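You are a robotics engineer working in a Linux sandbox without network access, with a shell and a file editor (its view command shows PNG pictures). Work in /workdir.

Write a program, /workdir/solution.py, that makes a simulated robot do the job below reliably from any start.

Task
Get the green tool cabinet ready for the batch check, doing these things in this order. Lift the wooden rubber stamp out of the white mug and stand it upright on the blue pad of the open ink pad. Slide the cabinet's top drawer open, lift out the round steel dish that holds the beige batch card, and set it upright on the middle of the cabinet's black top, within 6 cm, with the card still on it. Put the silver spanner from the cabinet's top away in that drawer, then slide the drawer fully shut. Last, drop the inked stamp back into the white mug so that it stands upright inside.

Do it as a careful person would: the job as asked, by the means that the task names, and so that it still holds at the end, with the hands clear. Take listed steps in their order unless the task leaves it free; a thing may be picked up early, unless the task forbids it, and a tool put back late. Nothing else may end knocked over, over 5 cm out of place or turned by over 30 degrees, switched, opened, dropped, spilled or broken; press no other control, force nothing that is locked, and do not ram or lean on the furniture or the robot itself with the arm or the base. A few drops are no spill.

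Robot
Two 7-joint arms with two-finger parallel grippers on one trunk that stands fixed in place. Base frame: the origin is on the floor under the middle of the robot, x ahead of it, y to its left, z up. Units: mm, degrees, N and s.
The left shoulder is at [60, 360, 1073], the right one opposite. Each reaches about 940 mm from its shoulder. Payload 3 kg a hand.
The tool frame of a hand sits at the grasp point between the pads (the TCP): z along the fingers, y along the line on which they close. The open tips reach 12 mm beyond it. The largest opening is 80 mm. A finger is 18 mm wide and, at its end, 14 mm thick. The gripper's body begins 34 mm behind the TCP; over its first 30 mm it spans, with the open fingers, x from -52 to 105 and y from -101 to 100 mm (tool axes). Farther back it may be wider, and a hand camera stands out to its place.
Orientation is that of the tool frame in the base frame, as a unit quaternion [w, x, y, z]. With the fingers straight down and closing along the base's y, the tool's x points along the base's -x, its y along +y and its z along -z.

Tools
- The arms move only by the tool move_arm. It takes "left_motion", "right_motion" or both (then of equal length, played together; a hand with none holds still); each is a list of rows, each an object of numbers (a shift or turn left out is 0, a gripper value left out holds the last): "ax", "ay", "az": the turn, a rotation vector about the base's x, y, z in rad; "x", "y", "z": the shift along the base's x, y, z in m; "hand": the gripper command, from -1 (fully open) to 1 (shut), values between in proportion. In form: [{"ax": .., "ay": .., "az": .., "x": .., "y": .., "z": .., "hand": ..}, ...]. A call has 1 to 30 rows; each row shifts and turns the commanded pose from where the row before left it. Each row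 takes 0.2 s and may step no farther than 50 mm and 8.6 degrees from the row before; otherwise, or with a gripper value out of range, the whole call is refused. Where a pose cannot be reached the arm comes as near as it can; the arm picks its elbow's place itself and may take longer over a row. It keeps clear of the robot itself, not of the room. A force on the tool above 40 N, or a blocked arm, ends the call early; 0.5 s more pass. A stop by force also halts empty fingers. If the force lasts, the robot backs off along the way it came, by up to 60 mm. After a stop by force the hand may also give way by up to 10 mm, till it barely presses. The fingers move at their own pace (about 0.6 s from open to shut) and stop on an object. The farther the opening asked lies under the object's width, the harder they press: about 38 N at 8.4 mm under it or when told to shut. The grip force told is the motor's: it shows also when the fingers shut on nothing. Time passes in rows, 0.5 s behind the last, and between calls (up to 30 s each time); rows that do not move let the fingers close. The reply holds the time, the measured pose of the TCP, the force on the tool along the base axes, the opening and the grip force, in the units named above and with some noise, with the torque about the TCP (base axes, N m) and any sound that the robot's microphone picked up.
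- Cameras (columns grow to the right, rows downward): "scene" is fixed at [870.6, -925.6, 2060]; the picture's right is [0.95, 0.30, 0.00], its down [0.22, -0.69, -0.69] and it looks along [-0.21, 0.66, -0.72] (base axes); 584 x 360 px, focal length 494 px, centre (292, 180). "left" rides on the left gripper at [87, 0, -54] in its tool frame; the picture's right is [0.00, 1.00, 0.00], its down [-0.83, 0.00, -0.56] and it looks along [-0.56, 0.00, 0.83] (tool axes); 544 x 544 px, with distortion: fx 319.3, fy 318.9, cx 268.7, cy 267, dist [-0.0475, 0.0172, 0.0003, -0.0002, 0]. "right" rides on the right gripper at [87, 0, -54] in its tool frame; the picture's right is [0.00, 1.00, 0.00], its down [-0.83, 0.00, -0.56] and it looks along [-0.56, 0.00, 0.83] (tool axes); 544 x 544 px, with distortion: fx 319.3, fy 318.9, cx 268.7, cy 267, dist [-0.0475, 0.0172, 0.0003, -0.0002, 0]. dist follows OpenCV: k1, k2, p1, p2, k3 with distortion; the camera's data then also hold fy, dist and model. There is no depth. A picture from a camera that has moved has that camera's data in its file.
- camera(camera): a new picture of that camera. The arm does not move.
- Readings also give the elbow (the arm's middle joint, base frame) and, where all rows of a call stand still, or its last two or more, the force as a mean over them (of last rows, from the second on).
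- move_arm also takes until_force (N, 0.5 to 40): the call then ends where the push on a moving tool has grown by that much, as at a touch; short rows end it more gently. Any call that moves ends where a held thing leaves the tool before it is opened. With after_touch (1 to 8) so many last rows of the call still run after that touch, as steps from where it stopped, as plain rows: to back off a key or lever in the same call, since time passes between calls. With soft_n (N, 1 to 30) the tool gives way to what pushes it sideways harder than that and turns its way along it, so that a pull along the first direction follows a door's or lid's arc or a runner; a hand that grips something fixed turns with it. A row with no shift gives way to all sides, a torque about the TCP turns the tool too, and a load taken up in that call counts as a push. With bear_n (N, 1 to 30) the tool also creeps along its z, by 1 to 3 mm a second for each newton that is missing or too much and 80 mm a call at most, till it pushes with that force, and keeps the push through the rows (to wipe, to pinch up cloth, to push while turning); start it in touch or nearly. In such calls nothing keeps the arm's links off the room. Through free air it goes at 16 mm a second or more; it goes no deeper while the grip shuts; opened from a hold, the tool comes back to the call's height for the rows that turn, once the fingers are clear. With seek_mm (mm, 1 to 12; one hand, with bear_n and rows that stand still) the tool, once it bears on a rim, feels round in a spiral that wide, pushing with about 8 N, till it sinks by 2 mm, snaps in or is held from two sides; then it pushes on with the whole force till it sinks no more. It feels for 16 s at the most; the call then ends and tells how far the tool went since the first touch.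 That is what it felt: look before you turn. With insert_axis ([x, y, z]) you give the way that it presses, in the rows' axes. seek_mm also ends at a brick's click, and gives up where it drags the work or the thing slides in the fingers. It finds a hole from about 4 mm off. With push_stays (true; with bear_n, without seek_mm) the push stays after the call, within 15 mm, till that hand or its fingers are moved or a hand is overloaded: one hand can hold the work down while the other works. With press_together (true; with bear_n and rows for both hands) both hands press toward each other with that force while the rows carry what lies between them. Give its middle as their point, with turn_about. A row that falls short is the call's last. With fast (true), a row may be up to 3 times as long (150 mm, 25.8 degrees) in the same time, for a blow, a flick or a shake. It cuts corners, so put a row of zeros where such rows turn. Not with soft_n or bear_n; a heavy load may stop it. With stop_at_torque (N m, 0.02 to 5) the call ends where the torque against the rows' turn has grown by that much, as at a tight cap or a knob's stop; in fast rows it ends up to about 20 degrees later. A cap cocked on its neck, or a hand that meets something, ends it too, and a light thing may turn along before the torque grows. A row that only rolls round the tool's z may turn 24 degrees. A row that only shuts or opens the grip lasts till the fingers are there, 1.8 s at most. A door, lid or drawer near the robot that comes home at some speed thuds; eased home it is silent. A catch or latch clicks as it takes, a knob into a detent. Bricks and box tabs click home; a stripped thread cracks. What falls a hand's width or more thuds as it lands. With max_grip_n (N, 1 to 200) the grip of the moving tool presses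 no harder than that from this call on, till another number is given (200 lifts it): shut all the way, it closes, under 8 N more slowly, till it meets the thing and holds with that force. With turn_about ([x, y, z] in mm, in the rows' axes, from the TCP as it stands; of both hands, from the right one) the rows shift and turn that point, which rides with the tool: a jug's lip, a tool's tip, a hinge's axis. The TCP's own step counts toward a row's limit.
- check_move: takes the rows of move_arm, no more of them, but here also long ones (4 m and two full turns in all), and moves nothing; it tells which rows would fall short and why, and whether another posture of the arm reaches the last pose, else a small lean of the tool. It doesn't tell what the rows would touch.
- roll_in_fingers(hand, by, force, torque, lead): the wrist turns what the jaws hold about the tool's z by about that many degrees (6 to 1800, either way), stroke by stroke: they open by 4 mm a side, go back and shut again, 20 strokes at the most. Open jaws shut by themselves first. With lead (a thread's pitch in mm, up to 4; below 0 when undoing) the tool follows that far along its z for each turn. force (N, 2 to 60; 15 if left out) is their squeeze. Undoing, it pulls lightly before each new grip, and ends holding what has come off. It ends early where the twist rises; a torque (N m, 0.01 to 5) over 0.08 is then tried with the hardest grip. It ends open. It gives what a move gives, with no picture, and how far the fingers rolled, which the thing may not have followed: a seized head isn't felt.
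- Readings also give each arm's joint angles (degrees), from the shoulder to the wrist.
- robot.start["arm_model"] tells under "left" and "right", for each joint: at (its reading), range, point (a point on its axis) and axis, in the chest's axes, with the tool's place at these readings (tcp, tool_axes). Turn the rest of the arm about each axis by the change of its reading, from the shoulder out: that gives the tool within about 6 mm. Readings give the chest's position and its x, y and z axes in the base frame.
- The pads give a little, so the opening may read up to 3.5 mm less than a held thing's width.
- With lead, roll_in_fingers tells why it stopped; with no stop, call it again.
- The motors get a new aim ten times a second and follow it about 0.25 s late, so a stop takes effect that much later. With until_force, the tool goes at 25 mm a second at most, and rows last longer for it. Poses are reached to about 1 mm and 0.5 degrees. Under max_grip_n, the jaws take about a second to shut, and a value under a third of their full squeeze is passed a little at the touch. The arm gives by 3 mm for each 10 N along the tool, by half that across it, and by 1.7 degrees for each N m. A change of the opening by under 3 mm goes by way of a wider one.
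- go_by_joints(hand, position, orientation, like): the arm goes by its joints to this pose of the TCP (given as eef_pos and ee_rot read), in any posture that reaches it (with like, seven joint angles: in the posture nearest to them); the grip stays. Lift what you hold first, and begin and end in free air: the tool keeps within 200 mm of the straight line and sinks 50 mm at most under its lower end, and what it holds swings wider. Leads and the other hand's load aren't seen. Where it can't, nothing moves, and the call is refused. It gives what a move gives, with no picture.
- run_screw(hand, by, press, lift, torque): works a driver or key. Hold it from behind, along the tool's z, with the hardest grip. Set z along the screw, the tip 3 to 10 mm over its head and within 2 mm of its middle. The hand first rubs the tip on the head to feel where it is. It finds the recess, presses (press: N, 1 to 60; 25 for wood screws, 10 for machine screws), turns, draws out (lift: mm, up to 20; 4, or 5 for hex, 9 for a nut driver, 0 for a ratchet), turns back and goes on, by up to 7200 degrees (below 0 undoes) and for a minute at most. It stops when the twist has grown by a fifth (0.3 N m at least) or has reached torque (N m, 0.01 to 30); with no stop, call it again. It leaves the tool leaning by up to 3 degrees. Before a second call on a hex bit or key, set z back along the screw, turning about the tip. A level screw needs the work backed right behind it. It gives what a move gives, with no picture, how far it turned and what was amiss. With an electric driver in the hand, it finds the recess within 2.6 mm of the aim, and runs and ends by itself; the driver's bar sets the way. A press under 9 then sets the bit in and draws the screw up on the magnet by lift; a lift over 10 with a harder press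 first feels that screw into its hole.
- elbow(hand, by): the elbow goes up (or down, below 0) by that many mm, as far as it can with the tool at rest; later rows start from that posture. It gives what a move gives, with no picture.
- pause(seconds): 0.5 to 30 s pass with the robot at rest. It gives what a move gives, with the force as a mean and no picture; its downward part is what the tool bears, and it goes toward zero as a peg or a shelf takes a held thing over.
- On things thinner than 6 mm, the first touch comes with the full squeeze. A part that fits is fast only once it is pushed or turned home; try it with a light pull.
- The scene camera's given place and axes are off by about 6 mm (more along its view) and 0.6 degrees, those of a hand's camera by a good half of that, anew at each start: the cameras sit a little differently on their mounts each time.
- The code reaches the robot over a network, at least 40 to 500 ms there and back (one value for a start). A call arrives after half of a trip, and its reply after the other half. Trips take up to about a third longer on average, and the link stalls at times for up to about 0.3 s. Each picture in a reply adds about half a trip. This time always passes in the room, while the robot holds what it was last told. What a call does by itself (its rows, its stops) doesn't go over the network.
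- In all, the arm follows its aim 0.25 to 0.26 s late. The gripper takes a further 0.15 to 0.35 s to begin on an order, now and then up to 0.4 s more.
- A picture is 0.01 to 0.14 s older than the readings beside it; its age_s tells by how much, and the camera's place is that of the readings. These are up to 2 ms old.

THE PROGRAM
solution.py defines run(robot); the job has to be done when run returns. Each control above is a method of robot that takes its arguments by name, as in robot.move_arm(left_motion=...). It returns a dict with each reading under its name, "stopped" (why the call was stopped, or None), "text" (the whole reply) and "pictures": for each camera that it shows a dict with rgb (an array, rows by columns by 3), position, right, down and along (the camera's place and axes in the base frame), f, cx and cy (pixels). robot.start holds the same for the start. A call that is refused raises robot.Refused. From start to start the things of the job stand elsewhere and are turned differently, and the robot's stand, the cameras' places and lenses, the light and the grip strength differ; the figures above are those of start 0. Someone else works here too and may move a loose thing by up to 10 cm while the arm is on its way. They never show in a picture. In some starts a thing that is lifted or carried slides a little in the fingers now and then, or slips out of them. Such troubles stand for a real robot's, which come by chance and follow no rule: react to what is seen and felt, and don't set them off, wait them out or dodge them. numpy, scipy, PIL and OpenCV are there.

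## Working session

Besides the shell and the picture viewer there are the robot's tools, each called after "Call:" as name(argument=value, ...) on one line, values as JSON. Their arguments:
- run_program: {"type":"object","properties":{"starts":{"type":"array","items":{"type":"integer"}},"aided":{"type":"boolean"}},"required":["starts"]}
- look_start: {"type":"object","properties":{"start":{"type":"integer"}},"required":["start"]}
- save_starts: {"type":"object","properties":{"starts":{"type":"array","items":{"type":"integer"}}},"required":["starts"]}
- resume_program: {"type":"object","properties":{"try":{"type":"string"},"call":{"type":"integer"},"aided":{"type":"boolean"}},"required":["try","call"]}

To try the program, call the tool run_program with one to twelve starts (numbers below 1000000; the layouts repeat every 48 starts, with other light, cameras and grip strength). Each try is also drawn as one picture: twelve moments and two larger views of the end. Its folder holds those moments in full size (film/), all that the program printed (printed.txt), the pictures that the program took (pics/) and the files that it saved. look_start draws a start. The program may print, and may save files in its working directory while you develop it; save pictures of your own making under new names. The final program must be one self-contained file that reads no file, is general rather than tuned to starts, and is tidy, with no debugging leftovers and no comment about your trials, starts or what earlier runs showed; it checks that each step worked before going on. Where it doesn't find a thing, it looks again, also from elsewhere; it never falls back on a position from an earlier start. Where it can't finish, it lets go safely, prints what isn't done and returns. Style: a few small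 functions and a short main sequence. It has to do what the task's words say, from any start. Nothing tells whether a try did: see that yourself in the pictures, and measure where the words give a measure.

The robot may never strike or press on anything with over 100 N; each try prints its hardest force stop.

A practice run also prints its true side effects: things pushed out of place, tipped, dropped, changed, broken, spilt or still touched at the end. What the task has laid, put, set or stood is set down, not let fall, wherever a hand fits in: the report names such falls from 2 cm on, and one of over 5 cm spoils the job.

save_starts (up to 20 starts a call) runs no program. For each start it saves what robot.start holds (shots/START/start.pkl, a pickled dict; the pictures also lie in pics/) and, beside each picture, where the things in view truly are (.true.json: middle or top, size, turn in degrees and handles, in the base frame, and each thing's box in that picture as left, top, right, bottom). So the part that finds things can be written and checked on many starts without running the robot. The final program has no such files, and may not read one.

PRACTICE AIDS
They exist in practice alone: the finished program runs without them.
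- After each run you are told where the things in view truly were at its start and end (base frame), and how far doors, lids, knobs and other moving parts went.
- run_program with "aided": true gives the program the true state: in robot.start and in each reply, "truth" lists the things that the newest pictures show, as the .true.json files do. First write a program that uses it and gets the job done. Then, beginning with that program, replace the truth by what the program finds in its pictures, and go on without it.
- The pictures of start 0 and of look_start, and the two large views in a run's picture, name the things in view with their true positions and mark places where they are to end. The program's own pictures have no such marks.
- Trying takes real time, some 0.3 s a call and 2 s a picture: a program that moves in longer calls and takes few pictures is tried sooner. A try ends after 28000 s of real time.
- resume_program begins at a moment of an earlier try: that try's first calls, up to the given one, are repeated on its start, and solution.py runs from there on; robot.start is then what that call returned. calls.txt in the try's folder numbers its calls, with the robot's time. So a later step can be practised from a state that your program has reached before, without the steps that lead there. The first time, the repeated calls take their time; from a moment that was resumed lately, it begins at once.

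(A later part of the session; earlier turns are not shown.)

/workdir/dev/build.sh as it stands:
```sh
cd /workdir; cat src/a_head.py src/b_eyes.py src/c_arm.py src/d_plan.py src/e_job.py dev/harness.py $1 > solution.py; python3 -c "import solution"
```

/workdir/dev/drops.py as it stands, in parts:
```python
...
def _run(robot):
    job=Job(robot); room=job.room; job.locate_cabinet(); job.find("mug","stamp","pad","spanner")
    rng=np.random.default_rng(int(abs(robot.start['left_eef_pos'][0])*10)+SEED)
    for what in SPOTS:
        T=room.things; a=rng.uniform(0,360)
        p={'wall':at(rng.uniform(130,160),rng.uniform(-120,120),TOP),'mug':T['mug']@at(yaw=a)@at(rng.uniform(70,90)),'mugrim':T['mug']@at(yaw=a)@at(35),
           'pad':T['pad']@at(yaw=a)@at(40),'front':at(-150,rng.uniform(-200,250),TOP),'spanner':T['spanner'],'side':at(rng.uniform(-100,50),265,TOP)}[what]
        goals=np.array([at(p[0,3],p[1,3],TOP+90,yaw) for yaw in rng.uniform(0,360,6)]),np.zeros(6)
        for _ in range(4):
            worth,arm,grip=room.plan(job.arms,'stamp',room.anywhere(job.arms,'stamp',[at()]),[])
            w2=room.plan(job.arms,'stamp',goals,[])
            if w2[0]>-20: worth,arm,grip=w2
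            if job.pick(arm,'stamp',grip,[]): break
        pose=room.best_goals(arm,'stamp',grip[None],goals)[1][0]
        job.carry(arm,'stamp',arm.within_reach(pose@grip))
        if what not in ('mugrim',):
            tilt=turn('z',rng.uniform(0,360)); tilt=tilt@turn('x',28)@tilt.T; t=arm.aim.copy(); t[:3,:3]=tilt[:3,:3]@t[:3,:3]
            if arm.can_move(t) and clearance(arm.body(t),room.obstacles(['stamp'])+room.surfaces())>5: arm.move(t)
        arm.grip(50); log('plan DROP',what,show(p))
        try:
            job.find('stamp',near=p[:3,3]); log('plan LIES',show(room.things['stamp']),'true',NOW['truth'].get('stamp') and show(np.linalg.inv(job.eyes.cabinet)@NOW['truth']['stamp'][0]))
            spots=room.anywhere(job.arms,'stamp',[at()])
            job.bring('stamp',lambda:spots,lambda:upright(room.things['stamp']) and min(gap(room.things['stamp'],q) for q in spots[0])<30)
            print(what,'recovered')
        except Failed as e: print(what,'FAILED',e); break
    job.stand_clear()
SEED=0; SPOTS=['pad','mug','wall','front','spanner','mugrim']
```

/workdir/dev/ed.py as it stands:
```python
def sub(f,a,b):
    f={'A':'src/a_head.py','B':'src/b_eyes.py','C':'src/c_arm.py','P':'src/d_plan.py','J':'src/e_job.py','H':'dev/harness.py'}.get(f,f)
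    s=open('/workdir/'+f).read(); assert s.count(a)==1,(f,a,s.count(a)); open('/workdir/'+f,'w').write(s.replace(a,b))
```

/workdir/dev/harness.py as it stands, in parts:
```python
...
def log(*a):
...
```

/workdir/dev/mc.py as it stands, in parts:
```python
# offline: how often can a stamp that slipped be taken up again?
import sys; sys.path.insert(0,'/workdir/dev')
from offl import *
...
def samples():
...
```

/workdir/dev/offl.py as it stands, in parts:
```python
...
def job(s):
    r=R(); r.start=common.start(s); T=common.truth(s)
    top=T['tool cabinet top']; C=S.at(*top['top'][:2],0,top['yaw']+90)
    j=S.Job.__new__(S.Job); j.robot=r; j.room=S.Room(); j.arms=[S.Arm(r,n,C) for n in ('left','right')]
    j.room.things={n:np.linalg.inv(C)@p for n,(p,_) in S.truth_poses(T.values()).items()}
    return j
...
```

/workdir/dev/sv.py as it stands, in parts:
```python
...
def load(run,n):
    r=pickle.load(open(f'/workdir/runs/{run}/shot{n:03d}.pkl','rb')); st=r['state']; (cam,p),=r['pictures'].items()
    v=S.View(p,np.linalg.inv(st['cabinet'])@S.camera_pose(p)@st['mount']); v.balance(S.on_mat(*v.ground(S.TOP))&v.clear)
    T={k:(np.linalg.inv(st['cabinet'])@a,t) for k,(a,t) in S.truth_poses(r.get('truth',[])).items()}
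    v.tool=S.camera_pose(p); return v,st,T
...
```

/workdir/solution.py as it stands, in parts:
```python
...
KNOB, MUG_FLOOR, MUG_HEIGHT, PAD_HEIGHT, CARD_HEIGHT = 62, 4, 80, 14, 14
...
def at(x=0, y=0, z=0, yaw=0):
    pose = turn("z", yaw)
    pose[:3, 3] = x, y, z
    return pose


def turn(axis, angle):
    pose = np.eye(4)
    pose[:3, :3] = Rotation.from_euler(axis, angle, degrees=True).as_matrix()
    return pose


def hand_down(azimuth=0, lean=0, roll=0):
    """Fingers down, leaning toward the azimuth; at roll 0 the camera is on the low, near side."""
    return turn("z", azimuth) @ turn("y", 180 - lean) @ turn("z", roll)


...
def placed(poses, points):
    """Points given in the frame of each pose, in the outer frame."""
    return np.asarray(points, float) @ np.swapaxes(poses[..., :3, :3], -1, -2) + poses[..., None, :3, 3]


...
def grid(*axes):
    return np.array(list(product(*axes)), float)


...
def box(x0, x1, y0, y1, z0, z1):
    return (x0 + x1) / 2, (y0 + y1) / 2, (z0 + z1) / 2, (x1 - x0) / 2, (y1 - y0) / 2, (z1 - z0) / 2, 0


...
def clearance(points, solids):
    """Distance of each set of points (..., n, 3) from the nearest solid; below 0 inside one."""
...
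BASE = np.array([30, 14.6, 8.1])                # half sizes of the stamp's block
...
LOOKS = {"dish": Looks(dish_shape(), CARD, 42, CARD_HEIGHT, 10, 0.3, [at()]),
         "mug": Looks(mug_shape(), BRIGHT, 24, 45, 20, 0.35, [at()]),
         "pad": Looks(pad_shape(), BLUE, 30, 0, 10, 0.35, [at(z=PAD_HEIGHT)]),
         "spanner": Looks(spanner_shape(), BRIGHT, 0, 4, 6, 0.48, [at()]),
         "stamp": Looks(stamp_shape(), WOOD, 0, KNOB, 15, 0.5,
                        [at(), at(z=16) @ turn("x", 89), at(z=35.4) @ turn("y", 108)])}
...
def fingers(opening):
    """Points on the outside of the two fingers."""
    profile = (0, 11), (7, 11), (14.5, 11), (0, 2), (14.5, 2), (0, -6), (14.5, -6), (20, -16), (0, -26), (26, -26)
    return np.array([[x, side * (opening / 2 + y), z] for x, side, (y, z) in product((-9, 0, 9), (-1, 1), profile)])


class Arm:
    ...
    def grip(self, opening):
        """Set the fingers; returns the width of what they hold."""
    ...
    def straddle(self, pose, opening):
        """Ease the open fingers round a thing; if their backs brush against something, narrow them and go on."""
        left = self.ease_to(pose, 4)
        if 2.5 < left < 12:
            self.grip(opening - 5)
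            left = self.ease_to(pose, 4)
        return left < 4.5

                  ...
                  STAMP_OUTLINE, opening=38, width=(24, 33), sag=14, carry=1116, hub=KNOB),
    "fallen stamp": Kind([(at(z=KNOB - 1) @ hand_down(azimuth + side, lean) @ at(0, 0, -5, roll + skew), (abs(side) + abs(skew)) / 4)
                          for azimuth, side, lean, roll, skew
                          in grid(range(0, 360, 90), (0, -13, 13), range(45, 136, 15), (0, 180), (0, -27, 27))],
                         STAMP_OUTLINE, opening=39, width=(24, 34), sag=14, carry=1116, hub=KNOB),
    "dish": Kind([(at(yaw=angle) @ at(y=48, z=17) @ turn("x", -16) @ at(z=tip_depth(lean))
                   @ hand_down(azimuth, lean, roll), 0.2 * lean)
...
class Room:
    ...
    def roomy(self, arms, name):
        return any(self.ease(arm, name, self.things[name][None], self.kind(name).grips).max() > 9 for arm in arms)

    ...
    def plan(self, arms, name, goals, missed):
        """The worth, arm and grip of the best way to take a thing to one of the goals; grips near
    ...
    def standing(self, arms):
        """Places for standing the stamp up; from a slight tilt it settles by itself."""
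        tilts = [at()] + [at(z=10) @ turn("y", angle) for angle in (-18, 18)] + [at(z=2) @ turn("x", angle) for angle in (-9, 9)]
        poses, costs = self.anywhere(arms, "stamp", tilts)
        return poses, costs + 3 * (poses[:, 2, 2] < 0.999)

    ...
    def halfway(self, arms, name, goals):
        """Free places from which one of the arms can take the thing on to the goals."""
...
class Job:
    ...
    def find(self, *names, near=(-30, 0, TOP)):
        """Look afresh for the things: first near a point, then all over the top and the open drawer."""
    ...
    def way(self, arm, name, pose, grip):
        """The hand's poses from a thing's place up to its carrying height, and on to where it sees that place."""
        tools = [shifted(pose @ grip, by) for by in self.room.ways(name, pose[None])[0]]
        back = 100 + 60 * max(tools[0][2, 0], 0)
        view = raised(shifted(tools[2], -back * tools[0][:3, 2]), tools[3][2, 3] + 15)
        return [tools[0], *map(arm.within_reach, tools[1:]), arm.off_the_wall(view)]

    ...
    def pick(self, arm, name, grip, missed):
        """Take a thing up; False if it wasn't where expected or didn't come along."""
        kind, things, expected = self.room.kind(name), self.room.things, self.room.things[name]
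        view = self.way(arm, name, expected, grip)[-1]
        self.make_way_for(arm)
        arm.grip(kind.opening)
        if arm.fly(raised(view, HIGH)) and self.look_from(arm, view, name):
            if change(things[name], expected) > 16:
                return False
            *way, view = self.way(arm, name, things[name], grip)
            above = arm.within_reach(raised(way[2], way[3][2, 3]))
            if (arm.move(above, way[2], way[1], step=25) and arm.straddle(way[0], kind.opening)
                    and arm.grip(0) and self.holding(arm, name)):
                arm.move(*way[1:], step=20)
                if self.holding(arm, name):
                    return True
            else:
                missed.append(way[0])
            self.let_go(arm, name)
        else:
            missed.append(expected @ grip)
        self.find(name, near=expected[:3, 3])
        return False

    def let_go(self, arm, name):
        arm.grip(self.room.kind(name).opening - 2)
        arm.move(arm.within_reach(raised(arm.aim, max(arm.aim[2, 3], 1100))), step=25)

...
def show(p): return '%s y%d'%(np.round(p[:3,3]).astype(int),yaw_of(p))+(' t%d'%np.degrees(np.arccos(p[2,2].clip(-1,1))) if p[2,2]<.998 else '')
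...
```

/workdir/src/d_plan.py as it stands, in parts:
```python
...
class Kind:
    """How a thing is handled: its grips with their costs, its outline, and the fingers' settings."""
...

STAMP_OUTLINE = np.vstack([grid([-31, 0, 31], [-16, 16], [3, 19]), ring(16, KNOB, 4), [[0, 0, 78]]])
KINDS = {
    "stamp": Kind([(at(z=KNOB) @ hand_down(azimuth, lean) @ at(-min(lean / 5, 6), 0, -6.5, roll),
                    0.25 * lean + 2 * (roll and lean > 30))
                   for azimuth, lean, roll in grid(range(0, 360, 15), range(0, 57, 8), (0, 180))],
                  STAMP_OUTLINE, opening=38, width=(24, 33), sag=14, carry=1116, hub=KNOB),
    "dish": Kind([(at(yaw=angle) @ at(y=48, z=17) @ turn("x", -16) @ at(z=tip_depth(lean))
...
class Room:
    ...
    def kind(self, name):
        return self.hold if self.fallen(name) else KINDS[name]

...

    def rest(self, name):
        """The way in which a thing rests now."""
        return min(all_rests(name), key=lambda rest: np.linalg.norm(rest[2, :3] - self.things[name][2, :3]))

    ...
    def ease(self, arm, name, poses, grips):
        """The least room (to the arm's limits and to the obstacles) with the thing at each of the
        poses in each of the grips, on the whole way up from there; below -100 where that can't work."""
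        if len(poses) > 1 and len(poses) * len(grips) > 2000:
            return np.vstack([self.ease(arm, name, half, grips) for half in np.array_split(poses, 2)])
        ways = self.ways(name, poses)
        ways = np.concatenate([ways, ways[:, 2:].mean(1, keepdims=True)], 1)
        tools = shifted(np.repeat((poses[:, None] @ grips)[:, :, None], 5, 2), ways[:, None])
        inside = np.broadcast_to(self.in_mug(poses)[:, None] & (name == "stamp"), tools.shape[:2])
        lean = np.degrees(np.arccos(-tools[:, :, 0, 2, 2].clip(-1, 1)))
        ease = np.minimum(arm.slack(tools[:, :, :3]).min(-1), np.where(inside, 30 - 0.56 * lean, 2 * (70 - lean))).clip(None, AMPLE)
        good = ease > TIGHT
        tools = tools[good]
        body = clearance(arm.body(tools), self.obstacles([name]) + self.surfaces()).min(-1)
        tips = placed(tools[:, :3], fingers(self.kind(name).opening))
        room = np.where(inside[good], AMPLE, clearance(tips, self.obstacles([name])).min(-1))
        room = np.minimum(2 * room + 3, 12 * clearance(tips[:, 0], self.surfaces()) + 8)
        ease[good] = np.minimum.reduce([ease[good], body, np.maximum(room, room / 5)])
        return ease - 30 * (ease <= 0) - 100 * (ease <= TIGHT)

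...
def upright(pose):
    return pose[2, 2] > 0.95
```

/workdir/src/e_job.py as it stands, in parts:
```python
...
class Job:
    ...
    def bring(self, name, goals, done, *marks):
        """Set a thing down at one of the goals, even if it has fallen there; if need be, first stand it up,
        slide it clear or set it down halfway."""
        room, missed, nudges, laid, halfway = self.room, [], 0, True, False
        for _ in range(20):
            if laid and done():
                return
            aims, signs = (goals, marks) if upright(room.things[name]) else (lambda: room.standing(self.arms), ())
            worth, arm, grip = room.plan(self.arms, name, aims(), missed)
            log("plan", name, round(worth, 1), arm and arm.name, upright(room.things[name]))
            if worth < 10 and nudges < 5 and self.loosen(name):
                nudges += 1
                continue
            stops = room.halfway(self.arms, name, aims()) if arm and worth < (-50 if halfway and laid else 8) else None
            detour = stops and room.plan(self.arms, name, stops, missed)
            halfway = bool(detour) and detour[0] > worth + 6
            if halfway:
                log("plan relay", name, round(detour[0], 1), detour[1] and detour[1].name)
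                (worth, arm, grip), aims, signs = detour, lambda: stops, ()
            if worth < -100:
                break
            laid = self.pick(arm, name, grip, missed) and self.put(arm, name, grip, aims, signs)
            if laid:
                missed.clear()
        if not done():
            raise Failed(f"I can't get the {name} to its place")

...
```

```bash
cd /workdir && cp src_bak6/d_plan.py src/d_plan.py && cat > /tmp/e1.py <<'E'
import sys; sys.path.insert(0,'/workdir/dev')
from ed import sub
sub('C','''    """Points on the outside of the two fingers."""''','''    """Points on the outside of the two fingers, for each opening."""''')
sub('C','''    return np.array([[x, side * (opening / 2 + y), z] for x, side, (y, z) in product((-9, 0, 9), (-1, 1), profile)])
''','''    shut = np.array([[x, side * (y + 0.01), z] for x, side, (y, z) in product((-9, 0, 9), (-1, 1), profile)])
    return shut + np.multiply.outer(opening, np.sign(shut) * [0, 0.5, 0])
''')
sub('P','''    "fallen stamp": Kind([(at(z=KNOB - 1) @ hand_down(azimuth + side, lean) @ at(0, 0, -5, roll + skew), (abs(side) + abs(skew)) / 4)
                          for azimuth, side, lean, roll, skew
                          in grid(range(0, 360, 90), (0, -13, 13), range(45, 136, 15), (0, 180), (0, -27, 27))],
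                         STAMP_OUTLINE, opening=39, width=(24, 34), sag=14, carry=1116, hub=KNOB),
''','''    "fallen stamp": Kind([(grip, cost) for grip, cost in fallen_grips() if clears_stamp(grip)],
                         STAMP_OUTLINE, opening=39, width=(14, 68), sag=14, carry=1116, hub=KNOB),
''')
sub('P','''STAMP_OUTLINE = np''','''def fallen_grips():
    """Grips, with their costs, for the fallen stamp: at its knob, and across its block's thickness, width or length."""
    for azimuth, side, lean, roll, skew in grid(range(0, 360, 90), (0, -13, 13), range(45, 136, 15), (0, 180), (0, -27, 27)):
        yield at(z=KNOB - 1) @ hand_down(azimuth + side, lean) @ at(0, 0, -5, roll + skew), (abs(side) + abs(skew)) / 4
    for end, azimuth, side, roll, skew in grid((0, 180), range(90, 271, 15), (0, -14, 14), (-90, 90), (0, -14, 14)):
        yield at(yaw=end) @ at(23, 0, 9.5) @ hand_down(azimuth, 90 + side, roll + skew) @ at(z=-4), 4 + (abs(side) + abs(skew)) / 4
    for end, skew, lean, roll in grid(range(0, 360, 90), (0, -14, 14), range(90, 175, 12), (0, 180)):
        yield at(yaw=end) @ at(4 if end % 180 else 21, 0, 9.5) @ turn("x", skew) @ hand_down(180, lean, roll) @ at(z=-2), 4 + abs(skew) / 4


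def stamp_opening(grips, at_knob):
    """How wide the fingers open for each grip of the stamp."""
    return np.where(grips[..., 2, 3] < 30, 2 * abs(grips[..., :3, 1]) @ BASE + 17, at_knob)


def clears_stamp(grip):
    """Whether the open hand fits round the stamp at a grip."""
    half = stamp_opening(grip, 39) / 2
    hand = [box(-20, 20, -100, 100, -99, -34), box(-52, 0, -15, 15, -83, -45),
            *[box(-9, 9, *sorted([s * half, s * (half + thick)]), -34, end) for s in (-1, 1) for thick, end in ((14.5, 11), (21, -10))]]
    return clearance(placed(np.linalg.inv(grip), LOOKS["stamp"].shape[:, :3]), hand) > 1


STAMP_OUTLINE = np''')
sub('P','''    def rest(self, name):''','''    def opening(self, name, grips):
        opening = self.kind(name).opening
        return stamp_opening(grips, opening) if name == "stamp" else np.full(grips.shape[:-2], opening)

    def rest(self, name):''')
sub('P','''fingers(self.kind(name).opening))''','''fingers(self.opening(name, grips)[good.nonzero()[1], None]))''')
sub('J','''        kind, things, expected = self.room.kind(name), self.room.things, self.room.things[name]
''','''        opening, things, expected = float(self.room.opening(name, grip)), self.room.things, self.room.things[name]
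''')
sub('J','''arm.grip(kind.opening)''','''arm.grip(opening)''')
sub('J','''arm.straddle(way[0], kind.opening)''','''arm.straddle(way[0], opening)''')
sub('J','''                missed.append(way[0])
            self.let_go(arm, name)''','''                missed.append(way[0])
            self.let_go(arm, name, grip)''')
sub('J','''    def let_go(self, arm, name):
        arm.grip(self.room.kind(name).opening - 2)''','''    def let_go(self, arm, name, grip):
        arm.grip(min(float(self.room.opening(name, grip)) - 2, 80))''')
sub('J','''                self.let_go(arm, name)
                self.room''','''                self.let_go(arm, name, grip)
                self.room''')
sub('J','''        self.let_go(arm, name)
        self.find(name, *marks''','''        self.let_go(arm, name, grip)
        self.find(name, *marks''')
E
python /tmp/e1.py && sh dev/build.sh && time python -c "
import solution as S, numpy as np
k=S.KINDS['fallen stamp']; print(len(k.grips), np.unique(S.stamp_opening(k.grips,39).round(),return_counts=True))" && python dev/mc.py /tmp/mc1.npy
```

```text
916 (array([33., 39., 40., 42., 43., 46., 47., 48., 49., 51., 53., 54., 55., 77., 79.]), array([ 52, 396,  24,  16,  32,  64,  44,  16,  96,  16,  16,  32,  16,  32,  64]))
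1104 none 0.018 tight 0.015 0-9 0.062
{0: 0, 1: 0, 2: 2, 3: 0, 4: 0, 5: 0, 6: 1, 7: 1, 8: 0, 9: 1, 10: 0, 11: 2, 12: 0, 13: 1, 14: 0, 15: 0, 16: 0, 17: 0, 18: 0, 19: 0, 20: 1, 21: 2, 22: 0, 24: 0, 25: 1, 26: 0, 27: 0, 28: 0, 29: 0, 30: 0, 31: 0, 32: 0, 33: 0, 34: 0, 35: 0, 36: 0, 37: 1, 38: 0, 39: 0, 40: 6, 42: 0, 43: 0, 44: 0, 45: 0, 46: 1, 47: 0}
real	0m0.752s
user	0m0.880s
sys	0m0.048s
```

```bash
cd /workdir && python - <<'E'
import sys; sys.path.insert(0,'/workdir/dev')
from ed import sub
sub('P','''2 * abs(grips[..., :3, 1]) @ BASE + 17, at_knob)''','''2 * abs(grips[..., :3, 1]) @ BASE + 17, at_knob).clip(0, 80)''')
sub('J','''arm.grip(min(float(self.room.opening(name, grip)) - 2, 80))''','''arm.grip(self.room.opening(name, grip) - 2)''')
sub('J','''float(self.room.opening(name, grip)), self''','''self.room.opening(name, grip), self''')
sub('C','''[{"hand": 1 - opening / 40}]''','''[{"hand": float(1 - opening / 40)}]''')
E
sh dev/build.sh; cat > dev/mc3.py <<'E'
import sys; sys.path.insert(0,'/workdir/dev')
from mc import *
from solution import *
import time,resource
old=np.load('/tmp/mc0.npy')[:,1]; jobs={}
idx=[i for i in range(len(old)) if old[i]<=5][::int(sys.argv[1])]; SS=samples()
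def kind(g): return 'knob' if g[2,3]>30 else 'LWT'[abs(g[:3,1]).argmax()]
for i in idx:
    s,things=SS[i]; j=jobs.setdefault(s,None) or job(s); jobs[s]=j; room=j.room; room.things=things; t=time.process_time()
    goals=room.standing(j.arms); w,a,g=room.plan(j.arms,'stamp',goals,[]); t1=time.process_time()-t
    out=f'{i} s{s} {show(things["stamp"])} old {old[i]:.0f} direct {w:.0f} {a and a.name} {a and kind(g)} roomy {room.roomy(j.arms,"stamp")}'
    if a and w<8:
        st=room.halfway(j.arms,'stamp',goals); w,a,g=room.plan(j.arms,'stamp',st,[]); out+=f' | relay {w:.0f} {a and a.name} {a and kind(g)} lean {np.degrees(np.arccos(-(things["stamp"]@g)[2,2])):.0f}'
    print(out,'cpu %.1f %.1f'%(t1,time.process_time()-t),flush=True)
print(resource.getrusage(0).ru_maxrss/1000)
E
time python dev/mc3.py 6
```

```text
23 s0 [ 45 127 976] y146 t89 old 5 direct -2 right knob roomy True | relay 23 left L lean 1 cpu 0.2 3.6
41 s1 [ 64 176 990] y-101 t89 old 4 direct -217 right T roomy True | relay 17 left L lean 37 cpu 0.0 2.1
55 s2 [132 230 995] y149 t108 old -189 direct -inf None None roomy False cpu 0.0 0.0
66 s2 [-24 -27 995] y54 t108 old -137 direct -173 left T roomy True | relay 21 left T lean 58 cpu 0.1 2.1
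132 s5 [ 43  27 976] y-16 t89 old -144 direct -172 left T roomy True | relay 27 left T lean 30 cpu 0.1 2.4
158 s6 [  72 -123  976] y-31 t89 old -134 direct -inf None None roomy False cpu 0.0 0.0
187 s7 [-10 197 990] y-166 t89 old 4 direct -174 left T roomy True | relay 9 left T lean 15 cpu 0.0 1.2
201 s8 [ -38 -120  976] y62 t89 old -31 direct -234 right T roomy False | relay -2 right L lean 37 cpu 0.0 1.8
236 s9 [ -89 -151  976] y-56 t89 old 4 direct -179 right T roomy True | relay 4 right T lean 30 cpu 0.0 1.1
265 s11 [177 311 990] y164 t89 old -144 direct -178 left T roomy False | relay 5 left T lean 45 cpu 0.0 2.2
274 s11 [135  84 976] y135 t89 old -139 direct -inf None None roomy False cpu 0.0 0.0
282 s11 [112 277 990] y20 t89 old -143 direct -172 left T roomy True | relay 16 left T lean 30 cpu 0.1 2.4
301 s12 [-108  -66  995] y149 t108 old -30 direct -197 right W roomy True | relay 20 right W lean 18 cpu 0.1 1.1
320 s13 [ -48 -109  976] y146 t89 old 1 direct -172 right T roomy True | relay 13 right T lean 45 cpu 0.1 1.1
334 s13 [ 16 -65 976] y163 t89 old -143 direct -181 left T roomy False | relay -7 left T lean 45 cpu 0.0 1.0
366 s15 [ -88 -115  976] y-114 t89 old -135 direct -180 right T roomy True | relay 27 left L lean 37 cpu 0.1 2.7
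400 s16 [ 91  97 995] y-6 t108 old -145 direct -308 left W roomy True | relay 20 left W lean 54 cpu 0.0 2.5
413 s17 [-103  -90  976] y-23 t89 old 5 direct -171 right T roomy True | relay 27 right T lean 30 cpu 0.1 2.3
478 s19 [173 211 990] y166 t89 old -134 direct -174 left T roomy True | relay 20 left T lean 1 cpu 0.1 2.7
491 s20 [-68 -79 976] y-139 t89 old -137 direct -233 left T roomy False | relay -38 left L lean 25 cpu 0.0 2.5
507 s21 [ 82 153 990] y135 t89 old -144 direct -177 left T roomy False | relay -52 left T lean 32 cpu 0.0 1.9
515 s21 [120 172 990] y-46 t89 old -144 direct -184 left T roomy False | relay -177 left T lean 60 cpu 0.0 1.8
523 s21 [-102  -99  995] y-18 t108 old 2 direct -179 right T roomy True | relay 20 right T lean 4 cpu 0.0 1.7
558 s24 [-124 -151  976] y161 t89 old -30 direct -171 right T roomy True | relay 27 right T lean 15 cpu 0.1 4.0
591 s25 [ 81 235 990] y-4 t89 old -144 direct -174 left T roomy True | relay 11 left T lean 30 cpu 0.1 2.3
601 s26 [ 72 103 976] y179 t89 old -135 direct -172 left T roomy False | relay 4 left T lean 30 cpu 0.0 2.0
661 s28 [  23 -115  976] y-78 t89 old -32 direct -172 right T roomy False | relay -6 right T lean 20 cpu 0.0 1.6
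700 s30 [-66 -48 976] y77 t89 old 5 direct 6 left knob roomy True | relay 25 left T lean 15 cpu 0.4 3.4
740 s31 [  24 -180  976] y156 t89 old 3 direct -196 right knob roomy False | relay 3 right T lean 15 cpu 0.0 3.1
786 s33 [ 27  98 976] y127 t89 old -31 direct -188 left T roomy True | relay 15 left T lean 15 cpu 0.0 2.8
842 s36 [-30  19 976] y5 t89 old 4 direct -225 right knob roomy False | relay 3 right knob lean 21 cpu 0.0 2.2
875 s37 [146 251 976] y-34 t89 old -144 direct -inf None None roomy False cpu 0.0 0.0
935 s39 [-51 267 976] y-167 t89 old 2 direct -177 right T roomy True | relay 6 left L lean 1 cpu 0.1 1.4
944 s40 [155 134 990] y-159 t89 old -138 direct -172 left T roomy True | relay 13 left T lean 15 cpu 0.0 3.4
955 s40 [135  83 990] y-154 t89 old 5 direct -221 left T roomy True | relay 15 left L lean 25 cpu 0.0 3.3
966 s42 [ 128  268 1009] y-106 t108 old -137 direct -170 left T roomy True | relay 21 left T lean 48 cpu 0.1 2.9
977 s42 [ -30 -107  976] y101 t89 old -31 direct -196 right T roomy False | relay -34 right knob lean 16 cpu 0.0 2.7
988 s43 [ 34 116 995] y144 t108 old -135 direct -180 right T roomy True | relay 8 right T lean 43 cpu 0.0 2.3
1046 s45 [ 18  74 995] y78 t108 old 2 direct -1 left knob roomy True | relay 20 left T lean 35 cpu 0.1 2.5
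1079 s46 [190 256 976] y-73 t89 old 1 direct 5 left knob roomy False | relay 5 left knob lean 44 cpu 0.1 2.4
199.66
real	1m23.394s
user	1m23.165s
sys	0m0.320s
```

```bash
cd /workdir && python - <<'E'
from solution import *
import collections
P=LOOKS['stamp'].shape[:,:3]
c=collections.defaultdict(list)
for azimuth, side, lean, roll, skew in grid(range(0, 360, 90), (0, -13, 13), range(45, 136, 15), (0, 180), (0, -27, 27)):
    g=at(z=KNOB - 1) @ hand_down(azimuth + side, lean) @ at(0, 0, -5, roll + skew)
    half=19.5
    body=[box(-20, 20, -100, 100, -99, -34), box(-52, 0, -15, 15, -83, -45)]
    f=[box(-9, 9, *sorted([s * half, s * (half + thick)]), -34, end) for s in (-1, 1) for thick, end in ((14.5, 11), (21, -10))]
    q=placed(np.linalg.inv(g),P)
    c[(int(azimuth%180),int(lean),int(roll))].append((round(float(clearance(q,body))),round(float(clearance(q,f)),1)))
for k,v in sorted(c.items()):
    v=np.array(v)
    if v.min()<=1: print(k,'body',v[:,0].min(),v[:,0].max(),'fingers',v[:,1].min(),v[:,1].max(), (v.min(1)>1).sum(),'of',len(v))
E
```

```text
(0, 120, 0) body -5.0 3.0 fingers 3.7 4.0 6 of 18
(0, 120, 180) body -6.0 -4.0 fingers 3.7 4.0 0 of 18
(0, 135, 0) body -14.0 -10.0 fingers 2.6 4.0 0 of 18
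(0, 135, 180) body -14.0 -12.0 fingers 2.6 4.0 0 of 18
(90, 120, 0) body -3.0 12.0 fingers 3.7 3.9 14 of 18
(90, 120, 180) body -3.0 8.0 fingers 3.7 3.9 14 of 18
(90, 135, 0) body -10.0 1.0 fingers -0.2 3.9 0 of 18
(90, 135, 180) body -10.0 -2.0 fingers -0.2 3.9 0 of 18
```

```bash
cd /workdir && python - <<'E'
import sys; sys.path.insert(0,'/workdir/dev')
from ed import sub
sub('dev/drops.py',"""'pad':T['pad']@at(yaw=a)@at(40),""","""'pad':T['pad']@at(yaw=a)@at(rng.uniform(0,60)),""")
sub('dev/drops.py',"""'wall':at(rng.uniform(130,160),""","""'wall':at(rng.uniform(40,100)-(job.eyes.cabinet[0,3]-818),""")
sub('dev/drops.py',"""SPOTS=['pad','mug','wall','front','spanner','mugrim']""","""SPOTS=['pad','wall','pad','mug','pad']""")
sub('J','''            log("plan", name, round(worth, 1), arm and arm.name, upright(room.things[name]))''','''            log("plan", name, round(worth, 1), arm and arm.name, upright(room.things[name]), arm and name == "stamp" and ('knob' if grip[2,3]>30 else 'LWT'[abs(grip[:3,1]).argmax()]))''')
sub('J','''round(detour[0], 1), detour[1] and detour[1].name)''','''round(detour[0], 1), detour[1] and detour[1].name, name == "stamp" and ('knob' if detour[2][2,3]>30 else 'LWT'[abs(detour[2][:3,1]).argmax()]))''')
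E
sh dev/build.sh dev/drops.py
```

```text
(no output)
```

Call:
run_program(starts=[21,11,40,42,2,13,25,20], aided=true)

```text
start 21: the program ran to its end; ended at 282 s after 129 calls; force stops 0; side effects: none; picture: runs/048_start21/film.png
truly, at the start (base frame, mm): rubber stamp middle [744.0, -250.0, 1003.0], turned 0.0 degrees; ink pad top [933.0, 94.0, 974.0], turned 28.0 degrees; top tool cabinet drawer middle [769.0, -50.0, 872.0], slid to 0.0 (shut 0.0, open 375.0); tool cabinet top top [868.0, -50.0, 960.0], turned -90.0 degrees; spanner middle [736.0, 36.0, 964.0], turned -85.0 degrees; enamel mug middle [759.0, -250.0, 1000.0], turned 0.0 degrees
truly, at the end (base frame, mm): rubber stamp middle [1052.0, 136.0, 976.0], turned -119.0 degrees; ink pad top [932.0, 94.0, 974.0], turned 28.0 degrees; top tool cabinet drawer middle [769.0, -50.0, 872.0], slid to 0.0 (shut 0.0, open 375.0); tool cabinet top top [868.0, -50.0, 960.0], turned -90.0 degrees; spanner middle [736.0, 36.0, 964.0], turned -85.0 degrees; enamel mug middle [759.0, -250.0, 1000.0], turned 0.0 degrees
truly, parts that move: top tool cabinet drawer slides from 0 (shut) to 375 (open) mm: 0 at the start, 0 to 0 on the way, 0 at the end; second tool cabinet drawer slides from 0 (shut) to 375 (open) mm: 0 at the start, 0 to 0 on the way, 0 at the end; third tool cabinet drawer slides from 0 (shut) to 375 (open) mm: 0 at the start, 0 to 0 on the way, 0 at the end; fourth tool cabinet drawer slides from 0 (shut) to 375 (open) mm: 0 at the start, 0 to 0 on the way, 0 at the end
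pad recovered
wall recovered
pad FAILED I can't get the stamp to its place

start 11: the program ran to its end; ended at 83 s after 41 calls; force stops 0; side effects: none; picture: runs/048_start11/film.png
truly, at the start (base frame, mm): rubber stamp middle [750.0, -190.0, 1003.0], turned 0.0 degrees; ink pad top [977.0, 207.0, 974.0], turned 168.0 degrees; top tool cabinet drawer middle [719.0, -50.0, 872.0], slid to 0.0 (shut 0.0, open 375.0); tool cabinet top top [818.0, -50.0, 960.0], turned -90.0 degrees; spanner middle [709.0, 108.0, 964.0], turned -84.0 degrees; enamel mug middle [765.0, -190.0, 1000.0], turned 0.0 degrees
truly, at the end (base frame, mm): rubber stamp middle [979.0, 143.0, 983.0], turned 50.0 degrees; ink pad top [977.0, 207.0, 974.0], turned 168.0 degrees; top tool cabinet drawer middle [719.0, -50.0, 872.0], slid to 0.0 (shut 0.0, open 375.0); tool cabinet top top [818.0, -50.0, 960.0], turned -90.0 degrees; spanner middle [709.0, 108.0, 964.0], turned -84.0 degrees; enamel mug middle [764.0, -191.0, 1000.0], turned 0.0 degrees
truly, parts that move: top tool cabinet drawer slides from 0 (shut) to 375 (open) mm: 0 at the start, 0 to 0 on the way, 0 at the end; second tool cabinet drawer slides from 0 (shut) to 375 (open) mm: 0 at the start, 0 to 0 on the way, 0 at the end; third tool cabinet drawer slides from 0 (shut) to 375 (open) mm: 0 at the start, 0 to 0 on the way, 0 at the end
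pad FAILED I can't get the stamp to its place

start 40: the program ran to its end; ended at 648 s after 302 calls; force stops 2, the hardest at 40 N; side effects: none; picture: runs/048_start40/film.png
truly, at the start (base frame, mm): rubber stamp middle [955.0, -177.0, 1003.0], turned 45.0 degrees; ink pad top [876.0, 142.0, 974.0], turned 49.0 degrees; top tool cabinet drawer middle [756.0, -92.0, 872.0], slid to 0.0 (shut 0.0, open 375.0); tool cabinet top top [826.0, -23.0, 960.0], turned -45.0 degrees; spanner middle [600.0, 16.0, 964.0], turned 21.0 degrees; enamel mug middle [965.0, -166.0, 1000.0], turned 45.0 degrees
truly, at the end (base frame, mm): rubber stamp middle [762.0, -87.0, 999.0], turned -135.0 degrees; ink pad top [880.0, 150.0, 974.0], turned 52.0 degrees; top tool cabinet drawer middle [756.0, -92.0, 872.0], slid to 0.0 (shut 0.0, open 375.0); tool cabinet top top [826.0, -23.0, 960.0], turned -45.0 degrees; spanner middle [600.0, 16.0, 964.0], turned 21.0 degrees; enamel mug middle [965.0, -165.0, 1000.0], turned 45.0 degrees
truly, parts that move: top tool cabinet drawer slides from 0 (shut) to 375 (open) mm: 0 at the start, 0 to 0 on the way, 0 at the end; second tool cabinet drawer slides from 0 (shut) to 375 (open) mm: 0 at the start, 0 to 0 on the way, 0 at the end; third tool cabinet drawer slides from 0 (shut) to 375 (open) mm: 0 at the start, 0 to 0 on the way, 0 at the end; fourth tool cabinet drawer slides from 0 (shut) to 375 (open) mm: 0 at the start, 0 to 0 on the way, 0 at the end
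pad recovered
wall recovered
pad recovered
mug recovered
pad recovered

start 42: the program ran to its end; ended at 601 s after 301 calls; force stops 0; side effects: none; picture: runs/048_start42/film.png
truly, at the start (base frame, mm): rubber stamp middle [750.0, -264.0, 1003.0], turned 0.0 degrees; ink pad top [939.0, 101.0, 974.0], turned 120.0 degrees; top tool cabinet drawer middle [719.0, -100.0, 872.0], slid to 0.0 (shut 0.0, open 375.0); tool cabinet top top [818.0, -100.0, 960.0], turned -90.0 degrees; spanner middle [712.0, -68.0, 964.0], turned 102.0 degrees; enamel mug middle [765.0, -264.0, 1000.0], turned 0.0 degrees
truly, at the end (base frame, mm): rubber stamp middle [571.0, -168.0, 961.0], turned 0.0 degrees; ink pad top [946.0, 100.0, 974.0], turned 123.0 degrees; top tool cabinet drawer middle [719.0, -100.0, 872.0], slid to 0.0 (shut 0.0, open 375.0); tool cabinet top top [818.0, -100.0, 960.0], turned -90.0 degrees; spanner middle [712.0, -68.0, 964.0], turned 102.0 degrees; enamel mug middle [765.0, -264.0, 1000.0], turned 0.0 degrees
truly, parts that move: top tool cabinet drawer slides from 0 (shut) to 375 (open) mm: 0 at the start, 0 to 0 on the way, 0 at the end; second tool cabinet drawer slides from 0 (shut) to 375 (open) mm: 0 at the start, 0 to 0 on the way, 0 at the end; third tool cabinet drawer slides from 0 (shut) to 375 (open) mm: 0 at the start, 0 to 0 on the way, 0 at the end; fourth tool cabinet drawer slides from 0 (shut) to 375 (open) mm: 0 at the start, 0 to 0 on the way, 0 at the end
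pad recovered
wall recovered
pad recovered
mug FAILED I can't get the stamp to its place

start 2: the program ran to its end; ended at 405 s after 201 calls; force stops 0; side effects: stamp on the floor; picture: runs/048_start2/film.png
truly, at the start (base frame, mm): rubber stamp middle [761.0, -200.0, 1003.0], turned 0.0 degrees; ink pad top [918.0, 220.0, 974.0], turned 60.0 degrees; top tool cabinet drawer middle [769.0, 0.0, 872.0], slid to 0.0 (shut 0.0, open 375.0); tool cabinet top top [868.0, 0.0, 960.0], turned -90.0 degrees; spanner middle [711.0, 13.0, 964.0], turned 127.0 degrees; enamel mug middle [776.0, -200.0, 1000.0], turned 0.0 degrees
truly, at the end (base frame, mm): rubber stamp middle [667.0, 333.0, 16.0], turned -167.0 degrees; ink pad top [919.0, 220.0, 974.0], turned 60.0 degrees; top tool cabinet drawer middle [769.0, 0.0, 872.0], slid to 0.0 (shut 0.0, open 375.0); tool cabinet top top [868.0, 0.0, 960.0], turned -90.0 degrees; spanner middle [711.0, 13.0, 964.0], turned 127.0 degrees; enamel mug middle [777.0, -201.0, 1000.0], turned 0.0 degrees; rubber mallet middle [420.0, -778.0, 929.0], turned 85.0 degrees
truly, parts that move: top tool cabinet drawer slides from 0 (shut) to 375 (open) mm: 0 at the start, 0 to 0 on the way, 0 at the end; second tool cabinet drawer slides from 0 (shut) to 375 (open) mm: 0 at the start, 0 to 0 on the way, 0 at the end; third tool cabinet drawer slides from 0 (shut) to 375 (open) mm: 0 at the start, 0 to 0 on the way, 0 at the end; fourth tool cabinet drawer slides from 0 (shut) to 375 (open) mm: 0 at the start, 0 to 0 on the way, 0 at the end
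pad recovered
wall recovered
pad recovered
mug FAILED I can't find the stamp

start 13: the program ran to its end; ended at 438 s after 224 calls; force stops 0; side effects: none; picture: runs/048_start13/film.png
truly, at the start (base frame, mm): rubber stamp middle [850.0, -191.0, 1003.0], turned 0.0 degrees; ink pad top [862.0, 254.0, 974.0], turned -25.0 degrees; top tool cabinet drawer middle [819.0, 50.0, 872.0], slid to 0.0 (shut 0.0, open 375.0); tool cabinet top top [918.0, 50.0, 960.0], turned -90.0 degrees; spanner middle [790.0, 46.0, 964.0], turned -63.0 degrees; enamel mug middle [865.0, -191.0, 1000.0], turned 0.0 degrees
truly, at the end (base frame, mm): rubber stamp middle [869.0, 110.0, 999.0], turned 180.0 degrees; ink pad top [862.0, 254.0, 974.0], turned -25.0 degrees; top tool cabinet drawer middle [819.0, 50.0, 872.0], slid to 0.0 (shut 0.0, open 375.0); tool cabinet top top [918.0, 50.0, 960.0], turned -90.0 degrees; spanner middle [790.0, 46.0, 964.0], turned -63.0 degrees; enamel mug middle [863.0, -190.0, 1000.0], turned -1.0 degrees; rubber mallet middle [470.0, -728.0, 929.0], turned 85.0 degrees
truly, parts that move: top tool cabinet drawer slides from 0 (shut) to 375 (open) mm: 0 at the start, 0 to 0 on the way, 0 at the end; second tool cabinet drawer slides from 0 (shut) to 375 (open) mm: 0 at the start, 0 to 0 on the way, 0 at the end; third tool cabinet drawer slides from 0 (shut) to 375 (open) mm: 0 at the start, 0 to 0 on the way, 0 at the end; fourth tool cabinet drawer slides from 0 (shut) to 375 (open) mm: 0 at the start, 0 to 0 on the way, 0 at the end
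pad recovered
wall recovered
pad recovered
mug recovered
pad recovered

start 25: the program ran to its end; ended at 394 s after 203 calls; force stops 0; side effects: none; picture: runs/048_start25/film.png
truly, at the start (base frame, mm): rubber stamp middle [720.0, -300.0, 1003.0], turned 0.0 degrees; ink pad top [890.0, 102.0, 974.0], turned 73.0 degrees; top tool cabinet drawer middle [719.0, -100.0, 872.0], slid to 0.0 (shut 0.0, open 375.0); tool cabinet top top [818.0, -100.0, 960.0], turned -90.0 degrees; spanner middle [616.0, -170.0, 964.0], turned -83.0 degrees; enamel mug middle [735.0, -300.0, 1000.0], turned 0.0 degrees
truly, at the end (base frame, mm): rubber stamp middle [694.0, 20.0, 999.0], turned -151.0 degrees; ink pad top [889.0, 102.0, 974.0], turned 73.0 degrees; top tool cabinet drawer middle [719.0, -100.0, 872.0], slid to 0.0 (shut 0.0, open 375.0); tool cabinet top top [818.0, -100.0, 960.0], turned -90.0 degrees; spanner middle [682.0, -153.0, 964.0], turned -78.0 degrees; enamel mug middle [738.0, -300.0, 1000.0], turned 1.0 degrees
truly, parts that move: top tool cabinet drawer slides from 0 (shut) to 375 (open) mm: 0 at the start, 0 to 0 on the way, 0 at the end; second tool cabinet drawer slides from 0 (shut) to 375 (open) mm: 0 at the start, 0 to 0 on the way, 0 at the end; third tool cabinet drawer slides from 0 (shut) to 375 (open) mm: 0 at the start, 0 to 0 on the way, 0 at the end; fourth tool cabinet drawer slides from 0 (shut) to 375 (open) mm: 0 at the start, 0 to 0 on the way, 0 at the end
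pad recovered
wall recovered
pad recovered
mug recovered
pad recovered

start 20: the program ran to its end; ended at 560 s after 285 calls; force stops 0; side effects: none; picture: runs/048_start20/film.png
truly, at the start (base frame, mm): rubber stamp middle [898.0, -50.0, 1003.0], turned 45.0 degrees; ink pad top [815.0, 305.0, 974.0], turned 101.0 degrees; top tool cabinet drawer middle [756.0, 49.0, 872.0], slid to 0.0 (shut 0.0, open 375.0); tool cabinet top top [826.0, 119.0, 960.0], turned -45.0 degrees; spanner middle [583.0, 160.0, 964.0], turned 121.0 degrees; enamel mug middle [909.0, -39.0, 1000.0], turned 45.0 degrees
truly, at the end (base frame, mm): rubber stamp middle [766.0, 60.0, 999.0], turned 70.0 degrees; ink pad top [809.0, 302.0, 974.0], turned 102.0 degrees; top tool cabinet drawer middle [756.0, 49.0, 872.0], slid to 0.0 (shut 0.0, open 375.0); tool cabinet top top [826.0, 119.0, 960.0], turned -45.0 degrees; spanner middle [583.0, 160.0, 964.0], turned 121.0 degrees; enamel mug middle [909.0, -39.0, 1000.0], turned 45.0 degrees
truly, parts that move: top tool cabinet drawer slides from 0 (shut) to 375 (open) mm: 0 at the start, 0 to 0 on the way, 0 at the end; second tool cabinet drawer slides from 0 (shut) to 375 (open) mm: 0 at the start, 0 to 0 on the way, 0 at the end; third tool cabinet drawer slides from 0 (shut) to 375 (open) mm: 0 at the start, 0 to 0 on the way, 0 at the end; fourth tool cabinet drawer slides from 0 (shut) to 375 (open) mm: 0 at the start, 0 to 0 on the way, 0 at the end
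pad recovered
wall recovered
pad recovered
mug recovered
pad recovered
```

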